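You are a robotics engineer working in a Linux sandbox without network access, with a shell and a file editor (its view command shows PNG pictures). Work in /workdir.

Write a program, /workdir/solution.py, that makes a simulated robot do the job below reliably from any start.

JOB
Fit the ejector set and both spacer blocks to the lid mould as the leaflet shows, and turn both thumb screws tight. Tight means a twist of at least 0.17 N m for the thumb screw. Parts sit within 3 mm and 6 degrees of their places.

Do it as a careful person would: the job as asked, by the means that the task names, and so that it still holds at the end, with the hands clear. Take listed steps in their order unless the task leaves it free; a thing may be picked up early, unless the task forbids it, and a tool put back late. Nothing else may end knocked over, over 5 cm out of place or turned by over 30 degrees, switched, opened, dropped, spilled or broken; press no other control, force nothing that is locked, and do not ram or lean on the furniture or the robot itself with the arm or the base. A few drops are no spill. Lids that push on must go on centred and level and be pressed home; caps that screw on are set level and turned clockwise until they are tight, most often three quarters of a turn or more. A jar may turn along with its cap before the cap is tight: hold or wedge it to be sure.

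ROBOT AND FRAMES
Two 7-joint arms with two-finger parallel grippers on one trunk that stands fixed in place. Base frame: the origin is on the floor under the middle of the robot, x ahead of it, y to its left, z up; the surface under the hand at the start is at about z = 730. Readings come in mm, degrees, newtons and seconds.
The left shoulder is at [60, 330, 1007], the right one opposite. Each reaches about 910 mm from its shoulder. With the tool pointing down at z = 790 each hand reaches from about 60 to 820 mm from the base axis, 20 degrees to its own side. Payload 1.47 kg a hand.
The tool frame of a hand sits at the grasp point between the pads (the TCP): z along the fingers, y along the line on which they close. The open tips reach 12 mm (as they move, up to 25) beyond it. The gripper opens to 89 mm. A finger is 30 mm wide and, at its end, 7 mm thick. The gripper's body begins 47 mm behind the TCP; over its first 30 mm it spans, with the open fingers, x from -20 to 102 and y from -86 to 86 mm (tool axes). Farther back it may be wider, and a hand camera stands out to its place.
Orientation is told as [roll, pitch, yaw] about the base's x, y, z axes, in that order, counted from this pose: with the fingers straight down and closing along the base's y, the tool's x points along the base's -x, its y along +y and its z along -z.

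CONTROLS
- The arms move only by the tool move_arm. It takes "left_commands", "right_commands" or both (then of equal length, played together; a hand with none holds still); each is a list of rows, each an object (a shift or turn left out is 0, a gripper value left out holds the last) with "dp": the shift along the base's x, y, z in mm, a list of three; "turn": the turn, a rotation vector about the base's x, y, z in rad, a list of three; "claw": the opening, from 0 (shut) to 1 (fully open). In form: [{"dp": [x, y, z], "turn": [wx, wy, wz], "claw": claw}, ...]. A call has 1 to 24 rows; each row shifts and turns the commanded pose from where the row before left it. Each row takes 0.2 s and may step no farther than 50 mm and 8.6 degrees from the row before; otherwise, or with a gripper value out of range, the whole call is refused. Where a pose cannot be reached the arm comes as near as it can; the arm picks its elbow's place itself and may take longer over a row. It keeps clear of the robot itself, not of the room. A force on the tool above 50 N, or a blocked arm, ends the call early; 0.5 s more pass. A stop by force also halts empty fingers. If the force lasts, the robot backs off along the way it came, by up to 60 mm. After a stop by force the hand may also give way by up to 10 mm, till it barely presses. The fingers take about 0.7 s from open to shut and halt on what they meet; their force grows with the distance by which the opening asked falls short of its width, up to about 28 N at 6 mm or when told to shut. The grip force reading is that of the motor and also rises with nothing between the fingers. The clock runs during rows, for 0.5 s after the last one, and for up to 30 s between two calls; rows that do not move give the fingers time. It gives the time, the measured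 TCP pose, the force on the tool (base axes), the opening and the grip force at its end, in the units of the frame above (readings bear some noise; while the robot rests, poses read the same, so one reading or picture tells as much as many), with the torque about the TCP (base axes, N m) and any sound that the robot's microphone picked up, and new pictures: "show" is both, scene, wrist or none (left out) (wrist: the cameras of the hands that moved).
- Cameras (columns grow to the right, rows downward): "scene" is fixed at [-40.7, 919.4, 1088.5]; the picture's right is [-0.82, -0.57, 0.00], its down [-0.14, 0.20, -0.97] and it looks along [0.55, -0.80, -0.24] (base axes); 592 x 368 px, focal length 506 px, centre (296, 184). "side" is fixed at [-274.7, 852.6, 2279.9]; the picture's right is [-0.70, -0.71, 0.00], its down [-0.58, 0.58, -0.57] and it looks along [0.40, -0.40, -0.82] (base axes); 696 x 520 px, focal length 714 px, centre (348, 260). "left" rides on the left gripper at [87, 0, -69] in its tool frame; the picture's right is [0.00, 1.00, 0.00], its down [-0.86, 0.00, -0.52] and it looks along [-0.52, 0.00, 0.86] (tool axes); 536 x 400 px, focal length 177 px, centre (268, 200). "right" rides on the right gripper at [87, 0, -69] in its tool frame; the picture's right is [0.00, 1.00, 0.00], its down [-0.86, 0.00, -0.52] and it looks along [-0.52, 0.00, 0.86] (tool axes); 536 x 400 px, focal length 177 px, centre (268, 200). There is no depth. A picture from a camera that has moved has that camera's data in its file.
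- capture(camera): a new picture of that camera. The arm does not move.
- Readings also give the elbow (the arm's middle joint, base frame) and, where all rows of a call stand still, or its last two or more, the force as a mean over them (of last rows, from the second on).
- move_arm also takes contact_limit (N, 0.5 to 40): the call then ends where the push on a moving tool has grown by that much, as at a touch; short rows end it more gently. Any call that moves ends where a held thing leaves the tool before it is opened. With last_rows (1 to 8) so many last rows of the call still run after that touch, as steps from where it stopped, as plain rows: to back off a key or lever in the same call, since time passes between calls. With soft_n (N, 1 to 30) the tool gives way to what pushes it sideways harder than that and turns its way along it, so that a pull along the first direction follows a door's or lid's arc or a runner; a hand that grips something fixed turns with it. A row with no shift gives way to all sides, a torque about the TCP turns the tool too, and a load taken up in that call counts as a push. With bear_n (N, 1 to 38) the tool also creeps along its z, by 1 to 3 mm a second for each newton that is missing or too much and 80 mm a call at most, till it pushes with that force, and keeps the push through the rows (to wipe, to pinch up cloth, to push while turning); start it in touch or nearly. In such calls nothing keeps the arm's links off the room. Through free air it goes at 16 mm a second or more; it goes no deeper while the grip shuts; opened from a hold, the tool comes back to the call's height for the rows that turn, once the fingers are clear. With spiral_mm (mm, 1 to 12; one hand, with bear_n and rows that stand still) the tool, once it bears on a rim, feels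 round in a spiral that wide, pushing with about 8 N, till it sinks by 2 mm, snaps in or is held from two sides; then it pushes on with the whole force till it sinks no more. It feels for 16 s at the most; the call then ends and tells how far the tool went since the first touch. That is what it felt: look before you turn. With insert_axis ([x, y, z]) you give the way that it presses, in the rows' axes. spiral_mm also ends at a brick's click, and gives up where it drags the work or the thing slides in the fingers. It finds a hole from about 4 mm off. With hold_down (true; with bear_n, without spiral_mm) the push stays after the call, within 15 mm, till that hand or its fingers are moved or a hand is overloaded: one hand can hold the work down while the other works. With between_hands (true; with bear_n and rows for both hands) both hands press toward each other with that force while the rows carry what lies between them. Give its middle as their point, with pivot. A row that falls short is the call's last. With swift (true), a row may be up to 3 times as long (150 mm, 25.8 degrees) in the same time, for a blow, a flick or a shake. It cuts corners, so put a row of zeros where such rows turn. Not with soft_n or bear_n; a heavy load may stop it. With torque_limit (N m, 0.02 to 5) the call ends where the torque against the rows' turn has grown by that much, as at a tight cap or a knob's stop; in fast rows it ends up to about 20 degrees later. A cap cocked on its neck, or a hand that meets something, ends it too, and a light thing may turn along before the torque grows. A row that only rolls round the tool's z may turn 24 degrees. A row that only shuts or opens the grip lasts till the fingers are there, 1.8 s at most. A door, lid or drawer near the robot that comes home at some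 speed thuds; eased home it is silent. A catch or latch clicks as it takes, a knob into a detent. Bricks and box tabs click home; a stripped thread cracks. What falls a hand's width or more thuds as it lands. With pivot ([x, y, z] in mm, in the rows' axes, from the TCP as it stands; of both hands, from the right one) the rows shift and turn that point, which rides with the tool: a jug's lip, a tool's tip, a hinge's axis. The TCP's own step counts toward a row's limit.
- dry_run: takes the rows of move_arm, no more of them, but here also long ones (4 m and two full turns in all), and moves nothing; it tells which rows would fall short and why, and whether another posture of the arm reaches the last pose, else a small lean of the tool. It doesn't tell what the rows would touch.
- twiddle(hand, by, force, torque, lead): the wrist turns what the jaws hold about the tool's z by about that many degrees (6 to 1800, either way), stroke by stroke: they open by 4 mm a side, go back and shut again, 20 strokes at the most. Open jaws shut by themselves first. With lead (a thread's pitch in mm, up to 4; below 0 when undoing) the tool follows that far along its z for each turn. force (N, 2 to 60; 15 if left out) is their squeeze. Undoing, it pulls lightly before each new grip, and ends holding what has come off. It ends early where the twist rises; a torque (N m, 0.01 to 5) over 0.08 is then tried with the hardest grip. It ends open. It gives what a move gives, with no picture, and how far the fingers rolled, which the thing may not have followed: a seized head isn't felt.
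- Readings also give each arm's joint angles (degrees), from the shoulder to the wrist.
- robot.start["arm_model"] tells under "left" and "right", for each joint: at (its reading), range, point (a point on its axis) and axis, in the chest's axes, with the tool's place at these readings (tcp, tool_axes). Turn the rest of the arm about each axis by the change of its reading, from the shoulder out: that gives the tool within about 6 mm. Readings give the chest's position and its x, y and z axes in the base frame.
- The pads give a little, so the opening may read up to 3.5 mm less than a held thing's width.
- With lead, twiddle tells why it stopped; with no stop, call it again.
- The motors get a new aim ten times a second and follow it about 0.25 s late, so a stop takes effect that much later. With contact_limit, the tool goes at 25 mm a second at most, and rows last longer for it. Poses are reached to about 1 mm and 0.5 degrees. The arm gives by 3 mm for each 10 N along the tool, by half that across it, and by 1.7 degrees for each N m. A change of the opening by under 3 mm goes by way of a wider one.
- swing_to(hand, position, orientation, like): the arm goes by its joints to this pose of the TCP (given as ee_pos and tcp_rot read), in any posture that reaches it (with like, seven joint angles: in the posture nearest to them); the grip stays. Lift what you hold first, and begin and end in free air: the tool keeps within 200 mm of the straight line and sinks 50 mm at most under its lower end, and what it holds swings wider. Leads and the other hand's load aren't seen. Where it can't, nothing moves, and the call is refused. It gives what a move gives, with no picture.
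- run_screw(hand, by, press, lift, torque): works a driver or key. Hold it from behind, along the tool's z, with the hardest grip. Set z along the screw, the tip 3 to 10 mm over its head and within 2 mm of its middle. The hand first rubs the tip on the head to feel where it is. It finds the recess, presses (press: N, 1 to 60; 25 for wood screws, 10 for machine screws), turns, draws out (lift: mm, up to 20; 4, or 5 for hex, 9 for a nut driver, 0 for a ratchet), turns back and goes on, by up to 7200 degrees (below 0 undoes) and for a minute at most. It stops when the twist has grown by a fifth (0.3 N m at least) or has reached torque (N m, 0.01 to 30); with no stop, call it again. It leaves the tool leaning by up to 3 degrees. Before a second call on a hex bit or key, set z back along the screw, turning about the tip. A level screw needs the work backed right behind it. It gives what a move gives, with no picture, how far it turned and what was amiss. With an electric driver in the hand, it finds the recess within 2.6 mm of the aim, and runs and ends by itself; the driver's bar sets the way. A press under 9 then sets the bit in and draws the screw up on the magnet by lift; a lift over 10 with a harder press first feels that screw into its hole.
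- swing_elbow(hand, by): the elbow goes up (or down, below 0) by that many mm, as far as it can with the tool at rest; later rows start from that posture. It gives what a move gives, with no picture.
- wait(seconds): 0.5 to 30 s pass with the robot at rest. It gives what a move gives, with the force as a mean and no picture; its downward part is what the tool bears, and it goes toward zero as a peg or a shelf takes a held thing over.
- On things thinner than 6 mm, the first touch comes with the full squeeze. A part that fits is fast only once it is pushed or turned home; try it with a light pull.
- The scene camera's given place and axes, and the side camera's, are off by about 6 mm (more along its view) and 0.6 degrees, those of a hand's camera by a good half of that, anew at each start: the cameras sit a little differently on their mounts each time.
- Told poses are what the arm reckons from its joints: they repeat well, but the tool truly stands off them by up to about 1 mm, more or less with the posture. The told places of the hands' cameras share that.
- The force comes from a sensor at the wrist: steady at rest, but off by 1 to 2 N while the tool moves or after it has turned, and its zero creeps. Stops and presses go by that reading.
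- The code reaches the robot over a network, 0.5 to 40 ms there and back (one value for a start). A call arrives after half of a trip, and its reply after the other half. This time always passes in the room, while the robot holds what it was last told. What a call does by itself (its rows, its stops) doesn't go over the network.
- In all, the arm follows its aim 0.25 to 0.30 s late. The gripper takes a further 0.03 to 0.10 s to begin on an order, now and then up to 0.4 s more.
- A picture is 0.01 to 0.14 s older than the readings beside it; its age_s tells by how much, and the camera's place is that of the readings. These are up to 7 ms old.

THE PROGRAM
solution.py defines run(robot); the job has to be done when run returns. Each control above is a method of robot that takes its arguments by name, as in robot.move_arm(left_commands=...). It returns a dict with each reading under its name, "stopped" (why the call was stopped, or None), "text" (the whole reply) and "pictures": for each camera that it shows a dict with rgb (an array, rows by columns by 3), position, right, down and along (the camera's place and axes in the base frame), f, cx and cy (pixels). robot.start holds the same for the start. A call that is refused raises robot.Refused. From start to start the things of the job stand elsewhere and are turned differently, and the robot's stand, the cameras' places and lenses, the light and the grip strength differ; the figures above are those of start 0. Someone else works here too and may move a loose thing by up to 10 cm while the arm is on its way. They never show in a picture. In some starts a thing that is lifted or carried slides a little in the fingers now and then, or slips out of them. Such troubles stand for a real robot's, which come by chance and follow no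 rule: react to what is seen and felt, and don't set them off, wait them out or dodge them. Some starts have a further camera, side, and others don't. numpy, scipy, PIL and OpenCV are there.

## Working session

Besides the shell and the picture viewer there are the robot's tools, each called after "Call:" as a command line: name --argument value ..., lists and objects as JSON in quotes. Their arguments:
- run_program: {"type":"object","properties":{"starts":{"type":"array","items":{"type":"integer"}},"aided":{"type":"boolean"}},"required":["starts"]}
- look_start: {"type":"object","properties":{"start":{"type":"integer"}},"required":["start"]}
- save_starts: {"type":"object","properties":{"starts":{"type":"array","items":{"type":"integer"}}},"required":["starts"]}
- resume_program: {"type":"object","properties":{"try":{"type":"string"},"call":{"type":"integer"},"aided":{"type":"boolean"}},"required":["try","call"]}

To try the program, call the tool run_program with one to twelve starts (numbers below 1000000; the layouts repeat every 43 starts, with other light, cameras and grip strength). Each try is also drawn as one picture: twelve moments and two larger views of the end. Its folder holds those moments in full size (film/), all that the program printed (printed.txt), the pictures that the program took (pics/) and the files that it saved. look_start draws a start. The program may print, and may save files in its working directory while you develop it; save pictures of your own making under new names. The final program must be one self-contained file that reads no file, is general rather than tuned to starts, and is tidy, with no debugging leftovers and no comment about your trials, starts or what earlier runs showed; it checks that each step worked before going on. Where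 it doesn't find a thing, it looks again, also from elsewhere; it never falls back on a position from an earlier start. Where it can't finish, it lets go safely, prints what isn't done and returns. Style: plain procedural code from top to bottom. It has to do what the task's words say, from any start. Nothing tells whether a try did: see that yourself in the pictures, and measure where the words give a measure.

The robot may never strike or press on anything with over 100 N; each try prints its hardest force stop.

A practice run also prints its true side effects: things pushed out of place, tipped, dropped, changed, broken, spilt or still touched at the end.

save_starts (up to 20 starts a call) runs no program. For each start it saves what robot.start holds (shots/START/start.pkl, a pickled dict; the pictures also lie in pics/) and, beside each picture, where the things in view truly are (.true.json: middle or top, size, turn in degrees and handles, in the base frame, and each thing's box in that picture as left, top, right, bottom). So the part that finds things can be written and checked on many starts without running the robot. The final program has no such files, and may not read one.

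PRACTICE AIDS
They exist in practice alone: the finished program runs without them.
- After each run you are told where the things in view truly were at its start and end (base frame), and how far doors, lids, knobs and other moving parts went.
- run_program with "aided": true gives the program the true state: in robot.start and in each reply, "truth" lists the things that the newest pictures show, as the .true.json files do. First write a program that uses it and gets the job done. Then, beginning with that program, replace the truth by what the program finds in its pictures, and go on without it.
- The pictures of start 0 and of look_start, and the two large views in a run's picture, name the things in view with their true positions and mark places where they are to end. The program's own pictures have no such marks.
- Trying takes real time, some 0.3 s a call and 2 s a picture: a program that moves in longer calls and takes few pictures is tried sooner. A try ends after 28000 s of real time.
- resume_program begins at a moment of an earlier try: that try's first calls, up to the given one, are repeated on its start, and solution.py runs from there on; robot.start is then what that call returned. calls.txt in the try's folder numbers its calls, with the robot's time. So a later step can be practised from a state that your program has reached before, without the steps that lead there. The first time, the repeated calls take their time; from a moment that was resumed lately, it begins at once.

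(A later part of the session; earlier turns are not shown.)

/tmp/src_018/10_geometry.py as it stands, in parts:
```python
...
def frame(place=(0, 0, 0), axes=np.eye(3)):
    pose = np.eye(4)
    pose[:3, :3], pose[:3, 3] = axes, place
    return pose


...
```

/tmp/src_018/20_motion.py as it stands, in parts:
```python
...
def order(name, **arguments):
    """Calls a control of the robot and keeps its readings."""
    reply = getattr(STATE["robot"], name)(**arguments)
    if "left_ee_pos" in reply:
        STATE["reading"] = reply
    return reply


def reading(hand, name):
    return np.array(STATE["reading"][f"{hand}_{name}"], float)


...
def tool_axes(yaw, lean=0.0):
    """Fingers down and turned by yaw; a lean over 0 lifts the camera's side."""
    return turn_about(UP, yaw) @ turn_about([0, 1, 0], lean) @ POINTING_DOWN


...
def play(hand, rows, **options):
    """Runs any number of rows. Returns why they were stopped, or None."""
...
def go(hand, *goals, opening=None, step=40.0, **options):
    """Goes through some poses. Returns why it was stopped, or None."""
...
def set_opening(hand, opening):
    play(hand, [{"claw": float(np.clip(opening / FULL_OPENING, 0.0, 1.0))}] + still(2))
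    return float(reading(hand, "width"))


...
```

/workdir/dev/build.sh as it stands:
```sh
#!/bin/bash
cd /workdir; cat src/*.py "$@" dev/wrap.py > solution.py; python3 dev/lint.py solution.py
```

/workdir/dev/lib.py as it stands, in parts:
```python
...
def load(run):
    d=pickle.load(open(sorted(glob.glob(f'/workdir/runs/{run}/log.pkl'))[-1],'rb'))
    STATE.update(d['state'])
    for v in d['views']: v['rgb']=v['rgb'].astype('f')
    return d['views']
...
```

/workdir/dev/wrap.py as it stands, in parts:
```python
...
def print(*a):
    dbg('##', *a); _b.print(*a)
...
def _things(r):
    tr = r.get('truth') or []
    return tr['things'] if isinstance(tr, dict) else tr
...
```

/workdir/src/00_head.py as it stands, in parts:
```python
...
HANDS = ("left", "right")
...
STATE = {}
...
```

```bash
cd /workdir && cat > dev/x_torque2.py <<'E'
def run(robot):
    STATE.clear()
    STATE.update({"robot": robot, "reading": robot.start, "mould": frame((498,-95,742)), "mount": {},
                  "parts": [], "blocked": [], "step": (None, None), "random": np.random.default_rng(0),
                  "offset": dict.fromkeys(HANDS, frame()), "held": dict.fromkeys(HANDS)})
    h="right"
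    T={1205:((497,43),(498,-33)),1387:((549,-6),(547,-82)),1110:((597,-6),(598,-82))}
    def rel(y):
        th=_things(order("capture",camera="right"))
        s=min([t for t in th if t['name']=='thumb screw'],key=lambda t:abs(t['centre'][1]-y));p=[t for t in th if t['name']=='back plate'][0]
        return s['yaw']-p['yaw']
    for x,y in T[min(T,key=lambda t:abs(t-robot.start["time_s"]))]:
        go(h,frame([x,y,930],tool_axes(180)),opening=38)
        go(h,frame([x,y,866],tool_axes(180)),step=5.0,contact_limit=5)
        m0=reading(h,"moment")[2];r0=rel(y);w=set_opening(h,0);out=[]
        for step in [4]*12+[-4]*16:
            play(h,[{"turn":[0,0,np.radians(step/2)]}]*2)
            m=reading(h,"moment")[2]-m0
            out.append('%d/%d:%.2f'%(round(reading(h,"tcp_rot")[2]%360-180),(rel(y)-r0+180)%360-180,m))
            if m>0.3: break
        print('screw',y,'w',w,reading(h,"grasp_force"),reading(h,"contact_force"),' '.join(out))
        set_opening(h,38)
        go(h,frame([x,y,930],tool_axes(180)))
E
dev/build.sh dev/x_torque2.py
```

```text
(no output)
```

Call:
resume_program --try "021_start643082" --call 492 --aided true

```text
start 643082: the program ran to its end; ended at 1180 s after 110 calls; force stops 0; side effects: none; picture: runs/025_start643082/film.png
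truly, at the start (base frame, mm): pin plate middle [648.0, 225.0, 756.0], turned -90.0 degrees; back plate middle [648.0, -315.0, 756.0], turned -90.0 degrees; guide pillar middle [443.0, -237.0, 777.0], turned -90.0 degrees; spring sleeve middle [376.0, -244.0, 740.0], turned -21.0 degrees; spacer block middle [526.0, 191.0, 766.0], turned -114.0 degrees; guide pillar middle [443.0, -287.0, 777.0], turned -90.0 degrees; spring sleeve middle [372.0, -168.0, 740.0], turned 143.0 degrees; spacer block middle [533.0, -297.0, 766.0], turned -83.0 degrees; ejector pin middle [443.0, 294.0, 778.0], turned -90.0 degrees; ejector pin middle [443.0, 248.0, 778.0], turned -90.0 degrees; ejector pin middle [443.0, 202.0, 778.0], turned -90.0 degrees; ejector pin middle [443.0, 156.0, 778.0], turned -90.0 degrees; thumb screw middle [443.0, -339.0, 768.0], turned -90.0 degrees; thumb screw middle [443.0, -393.0, 768.0], turned -90.0 degrees; lid mould middle [598.0, -45.0, 774.0], turned -90.0 degrees; mould kit board middle [558.0, -45.0, 748.0], turned -90.0 degrees
truly, at the end (base frame, mm): pin plate middle [598.0, -46.0, 819.0], turned -91.0 degrees; back plate middle [598.0, -46.0, 829.0], turned -91.0 degrees; guide pillar middle [599.0, 33.0, 807.0], turned -105.0 degrees; spring sleeve middle [597.0, -122.0, 804.0], turned -20.0 degrees; spacer block middle [660.0, -45.0, 818.0], turned -90.0 degrees; guide pillar middle [597.0, -123.0, 807.0], turned -90.0 degrees; spacer block middle [536.0, -45.0, 818.0], turned -90.0 degrees; thumb screw middle [599.0, -8.0, 838.0], turned -63.0 degrees; thumb screw middle [598.0, -84.0, 838.0], turned 60.0 degrees; lid mould middle [598.0, -45.0, 774.0], turned -90.0 degrees; mould kit board middle [558.0, -45.0, 748.0], turned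 -90.0 degrees; reject base with a missing corner middle [270.0, 660.0, 861.0], turned 98.0 degrees; leaflet middle [877.0, -110.0, 863.0], turned -88.0 degrees; ribbed case lid middle [120.0, 690.0, 864.0], turned -7.0 degrees; card case middle [120.0, 690.0, 861.0], turned -7.0 degrees
screw -6 w 24.7 27.6 [-0.2  0.1  0. ] 4/4:-0.09 8/8:-0.04 12/12:-0.03 16/16:-0.04 20/20:-0.03 24/24:-0.03 28/28:-0.02 32/32:-0.01 36/36:-0.02 40/40:-0.02 44/44:-0.02 48/48:-0.02 44/44:0.03 40/40:0.03 36/36:0.02 32/32:0.00 28/28:0.03 24/24:0.04 20/20:0.03 16/16:0.03 12/12:0.04 8/8:0.06 4/4:0.15 0/0:0.16 -4/-3:0.18 -7/-5:0.22 -12/-5:0.16 -16/-5:0.18
screw -82 w 24.7 27.6 [-0.6  0.2  0.2] 3/-1:-0.21 7/0:-0.17 12/0:-0.10 16/1:-0.08 19/3:-0.27 24/7:-0.27 28/11:-0.15 32/15:-0.11 36/19:-0.06 40/23:-0.04 44/27:-0.02 48/31:-0.02 44/27:0.04 40/23:0.05 36/19:0.10 32/17:0.06 28/14:0.14 24/10:0.21 21/8:0.21 17/5:0.30 12/2:0.33
```

```bash
cd /workdir && cp /tmp/final_v1.py solution.py
```

```text
(no output)
```

```bash
cd /workdir && grep -n twiddle runs/021_start643082/calls.txt; grep -c twiddle runs/021_start*/calls.txt | tr '\n' ' '; python3 - <<'E'
import pickle,glob
for f in sorted(glob.glob('runs/018*/log.pkl')):
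    C=pickle.load(open(f,'rb'))['calls'];o=[]
    for i,(n,kw,r) in enumerate(C):
        if n=='twiddle':
            o.append(r.get('fingers rolled'))
            if 'rose' in r['text']: o.append([l[-16:] for l in r['text'].split('\n') if 'allow a turn' in l])
            else: o.append(('grip',C[i-1][2][kw['hand']+'_grasp_force']))
    print(f[5:-8],o)
E
cat > dev/x_torque3.py <<'E'
def run(robot):
    STATE.clear()
    STATE.update({"robot": robot, "reading": robot.start, "mould": frame((498,-95,742)), "mount": {},
                  "parts": [], "blocked": [], "step": (None, None), "random": np.random.default_rng(0),
                  "offset": dict.fromkeys(HANDS, frame()), "held": dict.fromkeys(HANDS)})
    h=min(HANDS,key=lambda a:reading(a,"ee_pos")[2]);y=reading(h,"ee_pos")[1]
    def rel():
        th=_things(order("capture",camera=h))
        s=min([t for t in th if t['name']=='thumb screw'],key=lambda t:abs(t['centre'][1]-y));p=[t for t in th if t['name']=='back plate'][0]
        return s['yaw']-p['yaw']
    for _ in range(3):
        r=order("twiddle", hand=h, by=1800, force=20, torque=0.25, lead=1.0)
        print(r['fingers rolled'],r['stopped'],rel(),reading(h,"ee_pos"),reading(h,"tcp_rot"),reading(h,"joint angles")[6])
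        if r['stopped']: break
    play(h,[{"turn":[0,0,np.radians(20)]}]*3)
    m0=reading(h,"moment")[2];r0=rel();y0=reading(h,"tcp_rot")[2];w=set_opening(h,0);out=[]
    for step in [-2]*28:
        play(h,[{"turn":[0,0,np.radians(step)]}])
        m=reading(h,"moment")[2]-m0
        out.append('%d/%d:%.2f'%(round((reading(h,"tcp_rot")[2]-y0+180)%360-180),(rel()-r0+180)%360-180,m))
        if m>0.33: break
    print('w',w,reading(h,"grasp_force"),reading(h,"contact_force"),' '.join(out))
E
dev/build.sh dev/x_torque3.py
```

```text
402:402 788.5 s twiddle
403:403 854.1 s twiddle
434:434 955.2 s twiddle
435:435 1011.1 s twiddle
runs/021_start189540/calls.txt:4 runs/021_start19330/calls.txt:4 runs/021_start322978/calls.txt:4 runs/021_start378502/calls.txt:4 runs/021_start450734/calls.txt:4 runs/021_start465483/calls.txt:4 runs/021_start59722/calls.txt:4 runs/021_start631804/calls.txt:4 runs/021_start643082/calls.txt:4 runs/021_start681592/calls.txt:4 runs/021_start746976/calls.txt:4 runs/021_start933199/calls.txt:4 018_start36 [1030.0, ('grip', 25.2), 603.0, [], 1030.0, ('grip', 24.8), 594.0, []]
018_start45 [1020.0, ('grip', 25.4), 627.0, [], 1020.0, ('grip', 26.6), 618.0, []]
018_start59 [1060.0, ('grip', 27.9), 572.0, [], 1020.0, ('grip', 27.1), 627.0, []]
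018_start63 [1040.0, ('grip', 21.6), 591.0, [], 1030.0, ('grip', 21.6), 617.0, []]
018_start71 [1030.0, ('grip', 27.7), 617.0, [], 1030.0, ('grip', 28.2), 617.0, []]
018_start79 [1040.0, ('grip', 27.5), 592.0, [], 1030.0, ('grip', 27.7), 617.0, []]
018_start82 [1000.0, ('grip', 28.2), 733.0, [], 1010.0, ('grip', 27.7), 629.0, []]
018_start84 [1010.0, ('grip', 27.7), 619.0, [], 1030.0, ('grip', 28.3), 593.0, []]
```

Call:
resume_program --try "021_start643082" --call 401 --aided true

```text
start 643082: the program ran to its end; ended at 863 s after 21 calls; force stops 0; side effects: mould screw is still touched; picture: runs/026_start643082/film.png
truly, at the start (base frame, mm): pin plate middle [648.0, 225.0, 756.0], turned -90.0 degrees; back plate middle [648.0, -315.0, 756.0], turned -90.0 degrees; guide pillar middle [443.0, -237.0, 777.0], turned -90.0 degrees; spring sleeve middle [376.0, -244.0, 740.0], turned -21.0 degrees; spacer block middle [526.0, 191.0, 766.0], turned -114.0 degrees; guide pillar middle [443.0, -287.0, 777.0], turned -90.0 degrees; spring sleeve middle [372.0, -168.0, 740.0], turned 143.0 degrees; spacer block middle [533.0, -297.0, 766.0], turned -83.0 degrees; ejector pin middle [443.0, 294.0, 778.0], turned -90.0 degrees; ejector pin middle [443.0, 248.0, 778.0], turned -90.0 degrees; ejector pin middle [443.0, 202.0, 778.0], turned -90.0 degrees; ejector pin middle [443.0, 156.0, 778.0], turned -90.0 degrees; thumb screw middle [443.0, -339.0, 768.0], turned -90.0 degrees; thumb screw middle [443.0, -393.0, 768.0], turned -90.0 degrees; lid mould middle [598.0, -45.0, 774.0], turned -90.0 degrees; mould kit board middle [558.0, -45.0, 748.0], turned -90.0 degrees
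truly, at the end (base frame, mm): pin plate middle [597.0, -45.0, 819.0], turned -91.0 degrees; back plate middle [597.0, -46.0, 829.0], turned -90.0 degrees; guide pillar middle [598.0, 33.0, 807.0], turned -92.0 degrees; spring sleeve middle [597.0, -123.0, 804.0], turned -21.0 degrees; spacer block middle [526.0, 191.0, 766.0], turned -114.0 degrees; guide pillar middle [597.0, -123.0, 807.0], turned -92.0 degrees; spring sleeve middle [598.0, 33.0, 804.0], turned 79.0 degrees; spacer block middle [533.0, -297.0, 766.0], turned -83.0 degrees; ejector pin middle [572.0, 3.0, 788.0], turned -106.0 degrees; ejector pin middle [572.0, -93.0, 788.0], turned -88.0 degrees; ejector pin middle [624.0, 3.0, 788.0], turned -86.0 degrees; ejector pin middle [624.0, -93.0, 788.0], turned -106.0 degrees; thumb screw middle [597.0, -7.0, 838.0], turned -68.0 degrees; thumb screw middle [443.0, -393.0, 768.0], turned -90.0 degrees; lid mould middle [598.0, -45.0, 774.0], turned -90.0 degrees; mould kit board middle [558.0, -45.0, 748.0], turned -90.0 degrees
1030.0 None 49.0 [597.9  -8.  871.9] [ 0.9  0.6 49.7] 155.0
739.0 the twist at the wrist rose to the torque asked for 31.0 [596.8  -7.4 870. ] [  -0.7   -0.8 -163.8] 17.6
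w 23.9 28.1 [3.4 0.6 0.2] -2/-1:0.17 -4/-2:0.24 -6/-4:0.26 -8/-5:0.27 -10/-6:0.29 -12/-8:0.31 -14/-9:0.35
```

```bash
cd /workdir && cp /tmp/final_v1.py solution.py; for d in runs/0{1,2}*_start*/; do [ -f $d/log.txt ] && grep -m1 "take_hold/set_opening" $d/log.txt | awk -v d=$d '{printf "%s:%s ", substr(d,6,3) "/" substr(d,15,length(d)-15), $NF}'; done
```

```text
010/10:21.1 010/4:27.7 010/7:27.9 010/9:28.3 011/1:28.1 011/16:28.0 011/2:28.3 011/20:27.9 011/28:27.8 011/29:19.4 011/30:24.0 011/36:24.7 011/37:22.4 011/41:21.8 012/1:27.8 012/2:28.1 012/28:28.1 012/29:20.0 012/36:25.0 012/37:23.4 012/41:21.9 013/11:27.9 013/12:25.1 013/13:28.3 013/14:28.0 013/15:27.5 013/28:27.9 014/16:27.7 014/20:28.0 014/28:27.9 014/30:24.1 014/37:22.8 014/7:28.1 015/17:23.3 015/18:28.2 015/19:27.8 015/22:27.3 015/23:27.8 015/24:27.3 015/25:27.9 015/39:22.8 016/1:27.8 016/20:28.4 016/26:23.4 016/27:27.9 016/29:19.8 016/30:23.5 016/37:22.9 016/9:27.7 017/31:27.7 017/32:27.2 017/33:26.6 017/34:28.2 017/35:26.9 017/40:28.1 017/42:26.0 018/36:24.7 018/45:26.0 018/59:27.9 018/63:21.4 018/71:28.2 018/79:28.3 018/82:27.8 018/84:27.9 020/46:23.3 020/48:27.6 020/49:26.5 020/51:19.7 020/64:27.7 020/76:28.1 020/78:27.5 020/83:27.0 
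```

```bash
cd /workdir && wc -l src/*.py solution.py && cat src/00_head.py && cat src/20_motion.py && cat dev/x_torque3.py && cat dev/final.sh dev/build.sh dev/ed.py
```

```text
   141 src/00_head.py
    53 src/10_geometry.py
   224 src/15_shapes.py
   136 src/20_motion.py
    65 src/30_pictures.py
   122 src/35_fitting.py
   205 src/37_search.py
    82 src/40_calibrate.py
   224 src/50_planning.py
   113 src/55_travel.py
   182 src/60_finding.py
   342 src/70_handling.py
    51 src/90_run.py
  1920 solution.py
  3860 total
"""Fits the ejector set and both spacer blocks to the lid mould, in the leaflet's order.

Lengths are in mm and angles in degrees. Poses are 4 x 4 matrices in the base frame unless named
otherwise. The mould's frame lies in the middle of its foot, x away from the robot and y along it.
A part's frame lies in the middle of its underside, as the part stands when it is fitted.
"""

import contextlib
import functools
import itertools

import cv2
import numpy as np
from scipy import ndimage
from scipy.optimize import least_squares
from scipy.spatial.transform import Rotation

# ---------------------------------------------------------------- the robot

UP = np.array([0.0, 0.0, 1.0])
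POINTING_DOWN = np.diag([-1.0, 1.0, -1.0])
HANDS = ("left", "right")
SHOULDER = {"left": np.array([60.0, 330.0, 1007.0]), "right": np.array([60.0, -330.0, 1007.0])}
WRIST = np.array([0.0, 0.0, -247.0])
WRIST_BULK = 140.0
WRIST_REACH = (215.0, 714.0)
EASY_REACH = 695.0
FULL_REACH = 717.0
FULL_OPENING = 89.0
HALF_FINGER = 15.0
RELEASE_ROOM = 9.0

# ---------------------------------------------------------------- the kit

TABLE_Z = 730.0
BOARD_THICKNESS = 12.0
MOULD_TOP = 52.0
PILLAR_SPOTS = [(0, 78), (0, -78)]
PIN_SPOTS = [(26, -48), (26, 48), (-26, -48), (-26, 48)]
SCREW_SPOTS = [(0, 38), (0, -38)]
SPACER_SPOTS = [(62, 0), (-62, 0)]
DOWEL_SPOTS = [(0, 70), (0, -70)]
MOULD_HOLES = [(*spot, 6.3) for spot in PILLAR_SPOTS] + [(*spot, 3.5) for spot in PIN_SPOTS]

# Solids are (round or not, x, y, half size in x, half size in y, lowest z, highest z).
FIXTURES = [
    (False, 100, 0, 345, 590, -50, -BOARD_THICKNESS),                       # table
    (False, -40, 0, 170, 440, -BOARD_THICKNESS, 0),                         # board
    (False, 125, 0, 5, 440, 0, 24),                                         # its rail
    (False, 0, 0, 75, 115, 0, MOULD_TOP),                                   # mould
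    (False, -155, 270, 13, 89, 0, 22),                                      # rack of the pins
    (False, -155, -270, 13, 98, 0, 22),                                     # rack of pillars and screws
    *[(False, 50, y, 35, 5, 0, 9) for y in (-333, -207, 207, 333)],         # battens under the plates
    *[(True, x, y, 4, 4, MOULD_TOP, 65) for x, _ in SPACER_SPOTS for _, y in DOWEL_SPOTS],
]
# The range of x in which a falling part is neither near the table's edge nor over the trench behind the mould.
SAFE_STRIP = (-145, 50)
LEAFLET = [(False, 260 + 18 * step, 0, 100, 300, -12, 18 + 30 * step) for step in range(9)]

PLATE_RIM = [(37, 33), (37, 92), (34, 95), (-34, 95), (-37, 92), (-37, 33), (-22, 27.5), (-22, -27.5),
             (-37, -33), (-37, -92), (-34, -95), (34, -95), (37, -92), (37, -33), (22, -27.5), (22, 27.5)]
PLATE_SOLIDS = [(False, 0, 63, 37, 32, 0, 10), (False, 0, -63, 37, 32, 0, 10), (False, 0, 0, 22, 31, 0, 10)]
PLATE_HOLES = [(*spot, 6.4) for spot in PILLAR_SPOTS] + [(*spot, 3.2) for spot in SCREW_SPOTS]

# In the leaflet's order.
# stores: where the kit keeps such parts.  spots, level: where they belong.
# travel: the way down from first meeting their counterpart.  mates: their points that must line up.
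# holds: for fitting, best first, as (height on the part, width there, reach of the finger tips past it).
# other holds: further ones, for getting them out of a tight spot.
# drops: heights over their place from which they may slide home by themselves.
# rests: turns about their y in which they come to lie.  asides: turns about y and x for laying them down.
PARTS = {
    "guide pillar": {
        "solids": [(True, 0, 0, 4.5, 4.5, 0, 3), (True, 0, 0, 6, 6, 3, 67), (True, 0, 0, 4.5, 4.5, 67, 70)],
        "rings": [(4.5, 0), (4.5, 70)], "holes": [], "height": 70, "either end up": True,
        "stores": [(-155, -192, 0), (-155, -242, 0)], "spots": PILLAR_SPOTS, "level": 30, "travel": 22,
        "mates": [(0, 0)], "holds": [(57, 12, 13), (61, 12, 9)], "other holds": [(35, 12, 8)],
        "drops": [0, 6], "rests": [90, 90, 90, 0], "asides": [(90, 0), (0, 0)]},
    "spring sleeve": {
        "solids": [(True, 0, 0, 12.5, 12.5, 0, 20)],
        "rings": [(12.25, 0.5), (12.1, 20)], "holes": [(0, 0, 6.6)], "height": 20, "either end up": True,
        "stores": [], "spots": PILLAR_SPOTS, "level": 52, "travel": 48,
        "mates": [(0, 0)], "holds": [(11.5, 25, 8.5), (14, 25, 6)], "other holds": [],
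        "drops": [0, 6, 12, 20, 28], "rests": [0, 90], "asides": [(0, 0), (90, 0)]},
    "pin plate": {
        "solids": PLATE_SOLIDS, "rim": PLATE_RIM,
        "holes": PLATE_HOLES + [(*spot, 5.4) for spot in PIN_SPOTS], "height": 10, "either end up": False,
        "stores": [(50, 270, 9)], "spots": [(0, 0)], "level": 72, "travel": 28,
        "mates": PILLAR_SPOTS, "holds": [(5, 44, 11), (5, 44, 7), (5.7, 44, 4.2)], "other holds": [(5.7, 74, 4.2)],
        "drops": [0], "rests": [0], "asides": [(0, 0)]},
    "ejector pin": {
        "solids": [(True, 0, 0, 2.5, 2.5, 0, 68), (True, 0, 0, 5, 5, 68, 72)],
        "rings": [(2, 0), (5, 68), (4.7, 72)], "holes": [], "height": 72, "either end up": False,
        "stores": [(-155, y, 0) for y in (201, 247, 293, 339)], "spots": PIN_SPOTS, "level": 10, "travel": 68,
        "mates": [(0, 0)], "holds": [(70, 10, 14)], "other holds": [(48, 5, 8), (22, 5, 8)],
        "drops": [22, 30, 38], "rests": [88, 88, 88, 88, 0, 180], "asides": [(88, 0), (60, 0)]},
    "back plate": {
        "solids": PLATE_SOLIDS, "rim": PLATE_RIM,
        "holes": PLATE_HOLES, "height": 10, "either end up": False,
        "stores": [(50, -270, 9)], "spots": [(0, 0)], "level": 82, "travel": 18,
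        "mates": PILLAR_SPOTS, "holds": [(5, 44, 9), (5.7, 44, 4.2)], "other holds": [(5.7, 74, 4.2)],
        "drops": [0, 6], "rests": [0], "asides": [(0, 0)]},
    "thumb screw": {
        "solids": [(True, 0, 0, 2.5, 2.5, 0, 15), (True, 0, 0, 5.5, 5.5, 15, 25), (True, 0, 0, 12.3, 12.3, 25, 38)],
        "rings": [(2, 0), (5.5, 15), (12.3, 25), (12, 38)], "holes": [], "height": 38, "either end up": False,
        "stores": [(-155, -294, 7), (-155, -348, 7)], "spots": SCREW_SPOTS, "level": 81, "travel": 11,
        "mates": [(0, 0)], "holds": [(31.5, 25, 10.5)], "other holds": [(18, 11, 8)],
        "drops": [0], "rests": [90, 90, 68, 68, 0, 180], "asides": [(90, 0), (60, 0)]},
    "spacer block": {
        "solids": [(False, 0, 0, 11, 95, 0, 48)], "rim": [(11, 95), (-11, 95), (-11, -95), (11, -95)],
        "holes": [(*spot, 4.6) for spot in DOWEL_SPOTS], "height": 48, "either end up": True,
        "stores": [], "spots": SPACER_SPOTS, "level": 52, "travel": 13,
        "mates": DOWEL_SPOTS, "holds": [(35, 22, 13), (39, 22, 9)], "other holds": [],
        "drops": [0], "rests": [0, 90], "asides": [(0, 0), (0, 90), (90, 0)]},
}
RODS = ("guide pillar", "ejector pin")
RACKED = ("guide pillar", "ejector pin", "thumb screw")
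SCREW_SEAT = 77.0
SCREW_LEAD = 1.0
SCREW_TORQUE = 0.25

# ---------------------------------------------------------------- looking for parts

WORK_AREA_MIDDLE = (520, 0, TABLE_Z + BOARD_THICKNESS)
TABLE_AREA = np.array([[-245, -540], [118, 540]])
SURVEYS = [[(-180, 110, 0), (-170, 360, 0), (5, 370, 0), (5, 130, 0)],
           [(-90, 0, 60), (-200, 200, 60), (-110, 420, 40), (60, 280, 70), (60, 220, -70), (-90, 300, -70)]]
# For each round of a search: how many guesses are kept, how far they are varied, how much the edges are blurred.
SEARCH_ROUNDS = [(400, 7, 4), (200, 7, 4), (120, 5, 2), (60, 4, 2), (40, 3, 2), (30, 2, 1), (20, 1.5, 1), (12, 1, 1)]

STATE = {}


class Trouble(Exception):
    """A step did not work out and may be tried again."""


class Impossible(Exception):
    """The job cannot be finished."""


# ---------------------------------------------------------------- moving the arms

def order(name, **arguments):
    """Calls a control of the robot and keeps its readings."""
    reply = getattr(STATE["robot"], name)(**arguments)
    if "left_ee_pos" in reply:
        STATE["reading"] = reply
    return reply


def reading(hand, name):
    return np.array(STATE["reading"][f"{hand}_{name}"], float)


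def tool_pose(hand):
    """The pose read, less the small offset by which this arm disagrees with the other."""
    axes = Rotation.from_euler("xyz", reading(hand, "tcp_rot"), degrees=True).as_matrix()
    return STATE["offset"][hand] @ frame(reading(hand, "ee_pos"), axes @ POINTING_DOWN)


def tool_axes(yaw, lean=0.0):
    """Fingers down and turned by yaw; a lean over 0 lifts the camera's side."""
    return turn_about(UP, yaw) @ turn_about([0, 1, 0], lean) @ POINTING_DOWN


def bearing(hand, place):
    return np.degrees(np.arctan2(place[1] - SHOULDER[hand][1], place[0] - SHOULDER[hand][0]))


def yaw_and_tilt(hand, pose):
    """The tool's yaw, within the one turn that the wrist allows there, and its tilt vector."""
    tilt = turn_between(-UP, pose[:3, 2])
    level = Rotation.from_rotvec(-tilt).apply(pose[:3, 0])
    start = bearing(hand, pose[:3, 3])
    return start + (np.degrees(np.arctan2(-level[1], -level[0])) - start) % 360, tilt


def poses_between(hand, start, end, step=40.0, angle=7.5):
    (yaw0, tilt0), (yaw1, tilt1) = yaw_and_tilt(hand, start), yaw_and_tilt(hand, end)
    if abs(yaw1 - yaw0) > 345:
        yaw1 -= 360 * np.sign(yaw1 - yaw0)
    turn = abs(yaw1 - yaw0) + np.degrees(np.linalg.norm(tilt1 - tilt0))
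    way = end[:3, 3] - start[:3, 3]
    count = int(np.ceil(max(np.linalg.norm(way) / step, turn / angle, 1)))
    return [frame(start[:3, 3] + way * share,
                  Rotation.from_rotvec(tilt0 + (tilt1 - tilt0) * share).as_matrix()
                  @ tool_axes(yaw0 + (yaw1 - yaw0) * share))
            for share in np.arange(1, count + 1) / count]


def drawn_in(hand, pose, reach):
    """A pose, shifted level toward the shoulder as far as it takes to keep the wrist within a reach."""
    outward = apply(pose, WRIST) - SHOULDER[hand]
    excess = np.linalg.norm(outward[:2]) - np.sqrt(reach ** 2 - outward[2] ** 2)
    return moved(pose, -max(excess, 0) * unit(outward * [1, 1, 0]))


def rows_through(hand, goals, step=40.0, angle=7.5):
    """Rows that lead through some poses without stretching the arm out."""
    poses = [tool_pose(hand)]
    for goal in goals:
        poses += [drawn_in(hand, pose, FULL_REACH) for pose in poses_between(hand, poses[-1], goal, step, angle)]
    return [{"dp": (b[:3, 3] - a[:3, 3]).tolist(),
             "turn": Rotation.from_matrix(b[:3, :3] @ a[:3, :3].T).as_rotvec().tolist()}
            for a, b in zip(poses, poses[1:])]


def play(hand, rows, **options):
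    """Runs any number of rows. Returns why they were stopped, or None."""
    for first in range(0, len(rows), 24):
        reply = order("move_arm", **{f"{hand}_commands": rows[first:first + 24]}, **options)
        part = STATE["held"][hand]
        if part is not None and ("left the tool" in reply["text"] or reading(hand, "width") < 0.4 * part["width"]):
            STATE["held"][hand] = None
            lose(part, tool_pose(hand)[:3, 3])
            raise Trouble(f"the {part['kind']} left the fingers")
        if "leant on" in reply["text"] and rows[first].get("dp", UP)[2] < 0:
            STATE["blocked"].append((hand, tool_pose(hand)))
            raise Trouble(f"the {hand} arm met something")
        if reply["stopped"]:
            return reply["stopped"]
    return None


def lose(part, near):
    """Notes that a part has to be looked for."""
    part.update({"pose": None, "near": near, "spot": None})


def still(count):
    return [{"dp": [0.0, 0.0, 0.0]} for _ in range(count)]


def go(hand, *goals, opening=None, step=40.0, **options):
    """Goes through some poses. Returns why it was stopped, or None."""
    for first in range(0, len(goals), 16):
        rows = rows_through(hand, goals[first:first + 16], step)
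        if opening is not None:
            rows[0]["claw"] = float(min(opening / FULL_OPENING, 1.0))
        stopped = play(hand, rows, **options)
        if stopped:
            return stopped
    return None


def shift(hand, way, step=40.0, rest=0, **options):
    count = int(np.ceil(max(np.linalg.norm(way) / step, 1)))
    rows = [{"dp": (np.array(way, float) / count).tolist()} for _ in range(count)]
    return play(hand, rows + still(rest), **options)


def set_opening(hand, opening):
    play(hand, [{"claw": float(np.clip(opening / FULL_OPENING, 0.0, 1.0))}] + still(2))
    return float(reading(hand, "width"))


def lift_elbow(hand):
    """Swings an elbow as high as it goes, if the robot lets it."""
    with contextlib.suppress(STATE["robot"].Refused):
        order("swing_elbow", hand=hand, by=300)


def swing(hand, pose):
    """Goes to a pose by the joints, with the elbow up. False if the robot refuses."""
    sign = 1 if hand == "right" else -1
    heading = bearing(hand, pose[:3, 3])
    wrist = 180 + heading - yaw_and_tilt(hand, pose)[0]
    angles = Rotation.from_matrix(pose[:3, :3] @ POINTING_DOWN).as_euler("xyz", degrees=True)
    try:
        order("swing_to", hand=hand, position=pose[:3, 3].tolist(), orientation=angles.tolist(),
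              like=[float(sign * heading), 0, 0, 110, 0, 70, float(sign * wrist)])
    except STATE["robot"].Refused:
        return False
    return True


def run(robot):
    STATE.clear()
    STATE.update({"robot": robot, "reading": robot.start, "mould": frame((498,-95,742)), "mount": {},
                  "parts": [], "blocked": [], "step": (None, None), "random": np.random.default_rng(0),
                  "offset": dict.fromkeys(HANDS, frame()), "held": dict.fromkeys(HANDS)})
    h=min(HANDS,key=lambda a:reading(a,"ee_pos")[2]);y=reading(h,"ee_pos")[1]
    def rel():
        th=_things(order("capture",camera=h))
        s=min([t for t in th if t['name']=='thumb screw'],key=lambda t:abs(t['centre'][1]-y));p=[t for t in th if t['name']=='back plate'][0]
        return s['yaw']-p['yaw']
    for _ in range(3):
        r=order("twiddle", hand=h, by=1800, force=20, torque=0.25, lead=1.0)
        print(r['fingers rolled'],r['stopped'],rel(),reading(h,"ee_pos"),reading(h,"tcp_rot"),reading(h,"joint angles")[6])
        if r['stopped']: break
    play(h,[{"turn":[0,0,np.radians(20)]}]*3)
    m0=reading(h,"moment")[2];r0=rel();y0=reading(h,"tcp_rot")[2];w=set_opening(h,0);out=[]
    for step in [-2]*28:
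        play(h,[{"turn":[0,0,np.radians(step)]}])
        m=reading(h,"moment")[2]-m0
        out.append('%d/%d:%.2f'%(round((reading(h,"tcp_rot")[2]-y0+180)%360-180),(rel()-r0+180)%360-180,m))
        if m>0.33: break
    print('w',w,reading(h,"grasp_force"),reading(h,"contact_force"),' '.join(out))
#!/bin/bash
cd /workdir; cat src/*.py | grep -v -E '^\s*dbg\(|# dbg$' > solution.py; python3 dev/lint.py solution.py; grep -n -i -E 'dbg|mark\(|note_search|"tag"|truth' solution.py
#!/bin/bash
cd /workdir; cat src/*.py "$@" dev/wrap.py > solution.py; python3 dev/lint.py solution.py
def sub(p, *pairs):
    p='/workdir/'+p; s=open(p).read()
    for a,b in zip(pairs[::2],pairs[1::2]):
        assert s.count(a)==1,(p,s.count(a),a)
        s=s.replace(a,b)
    open(p,'w').write(s)
```

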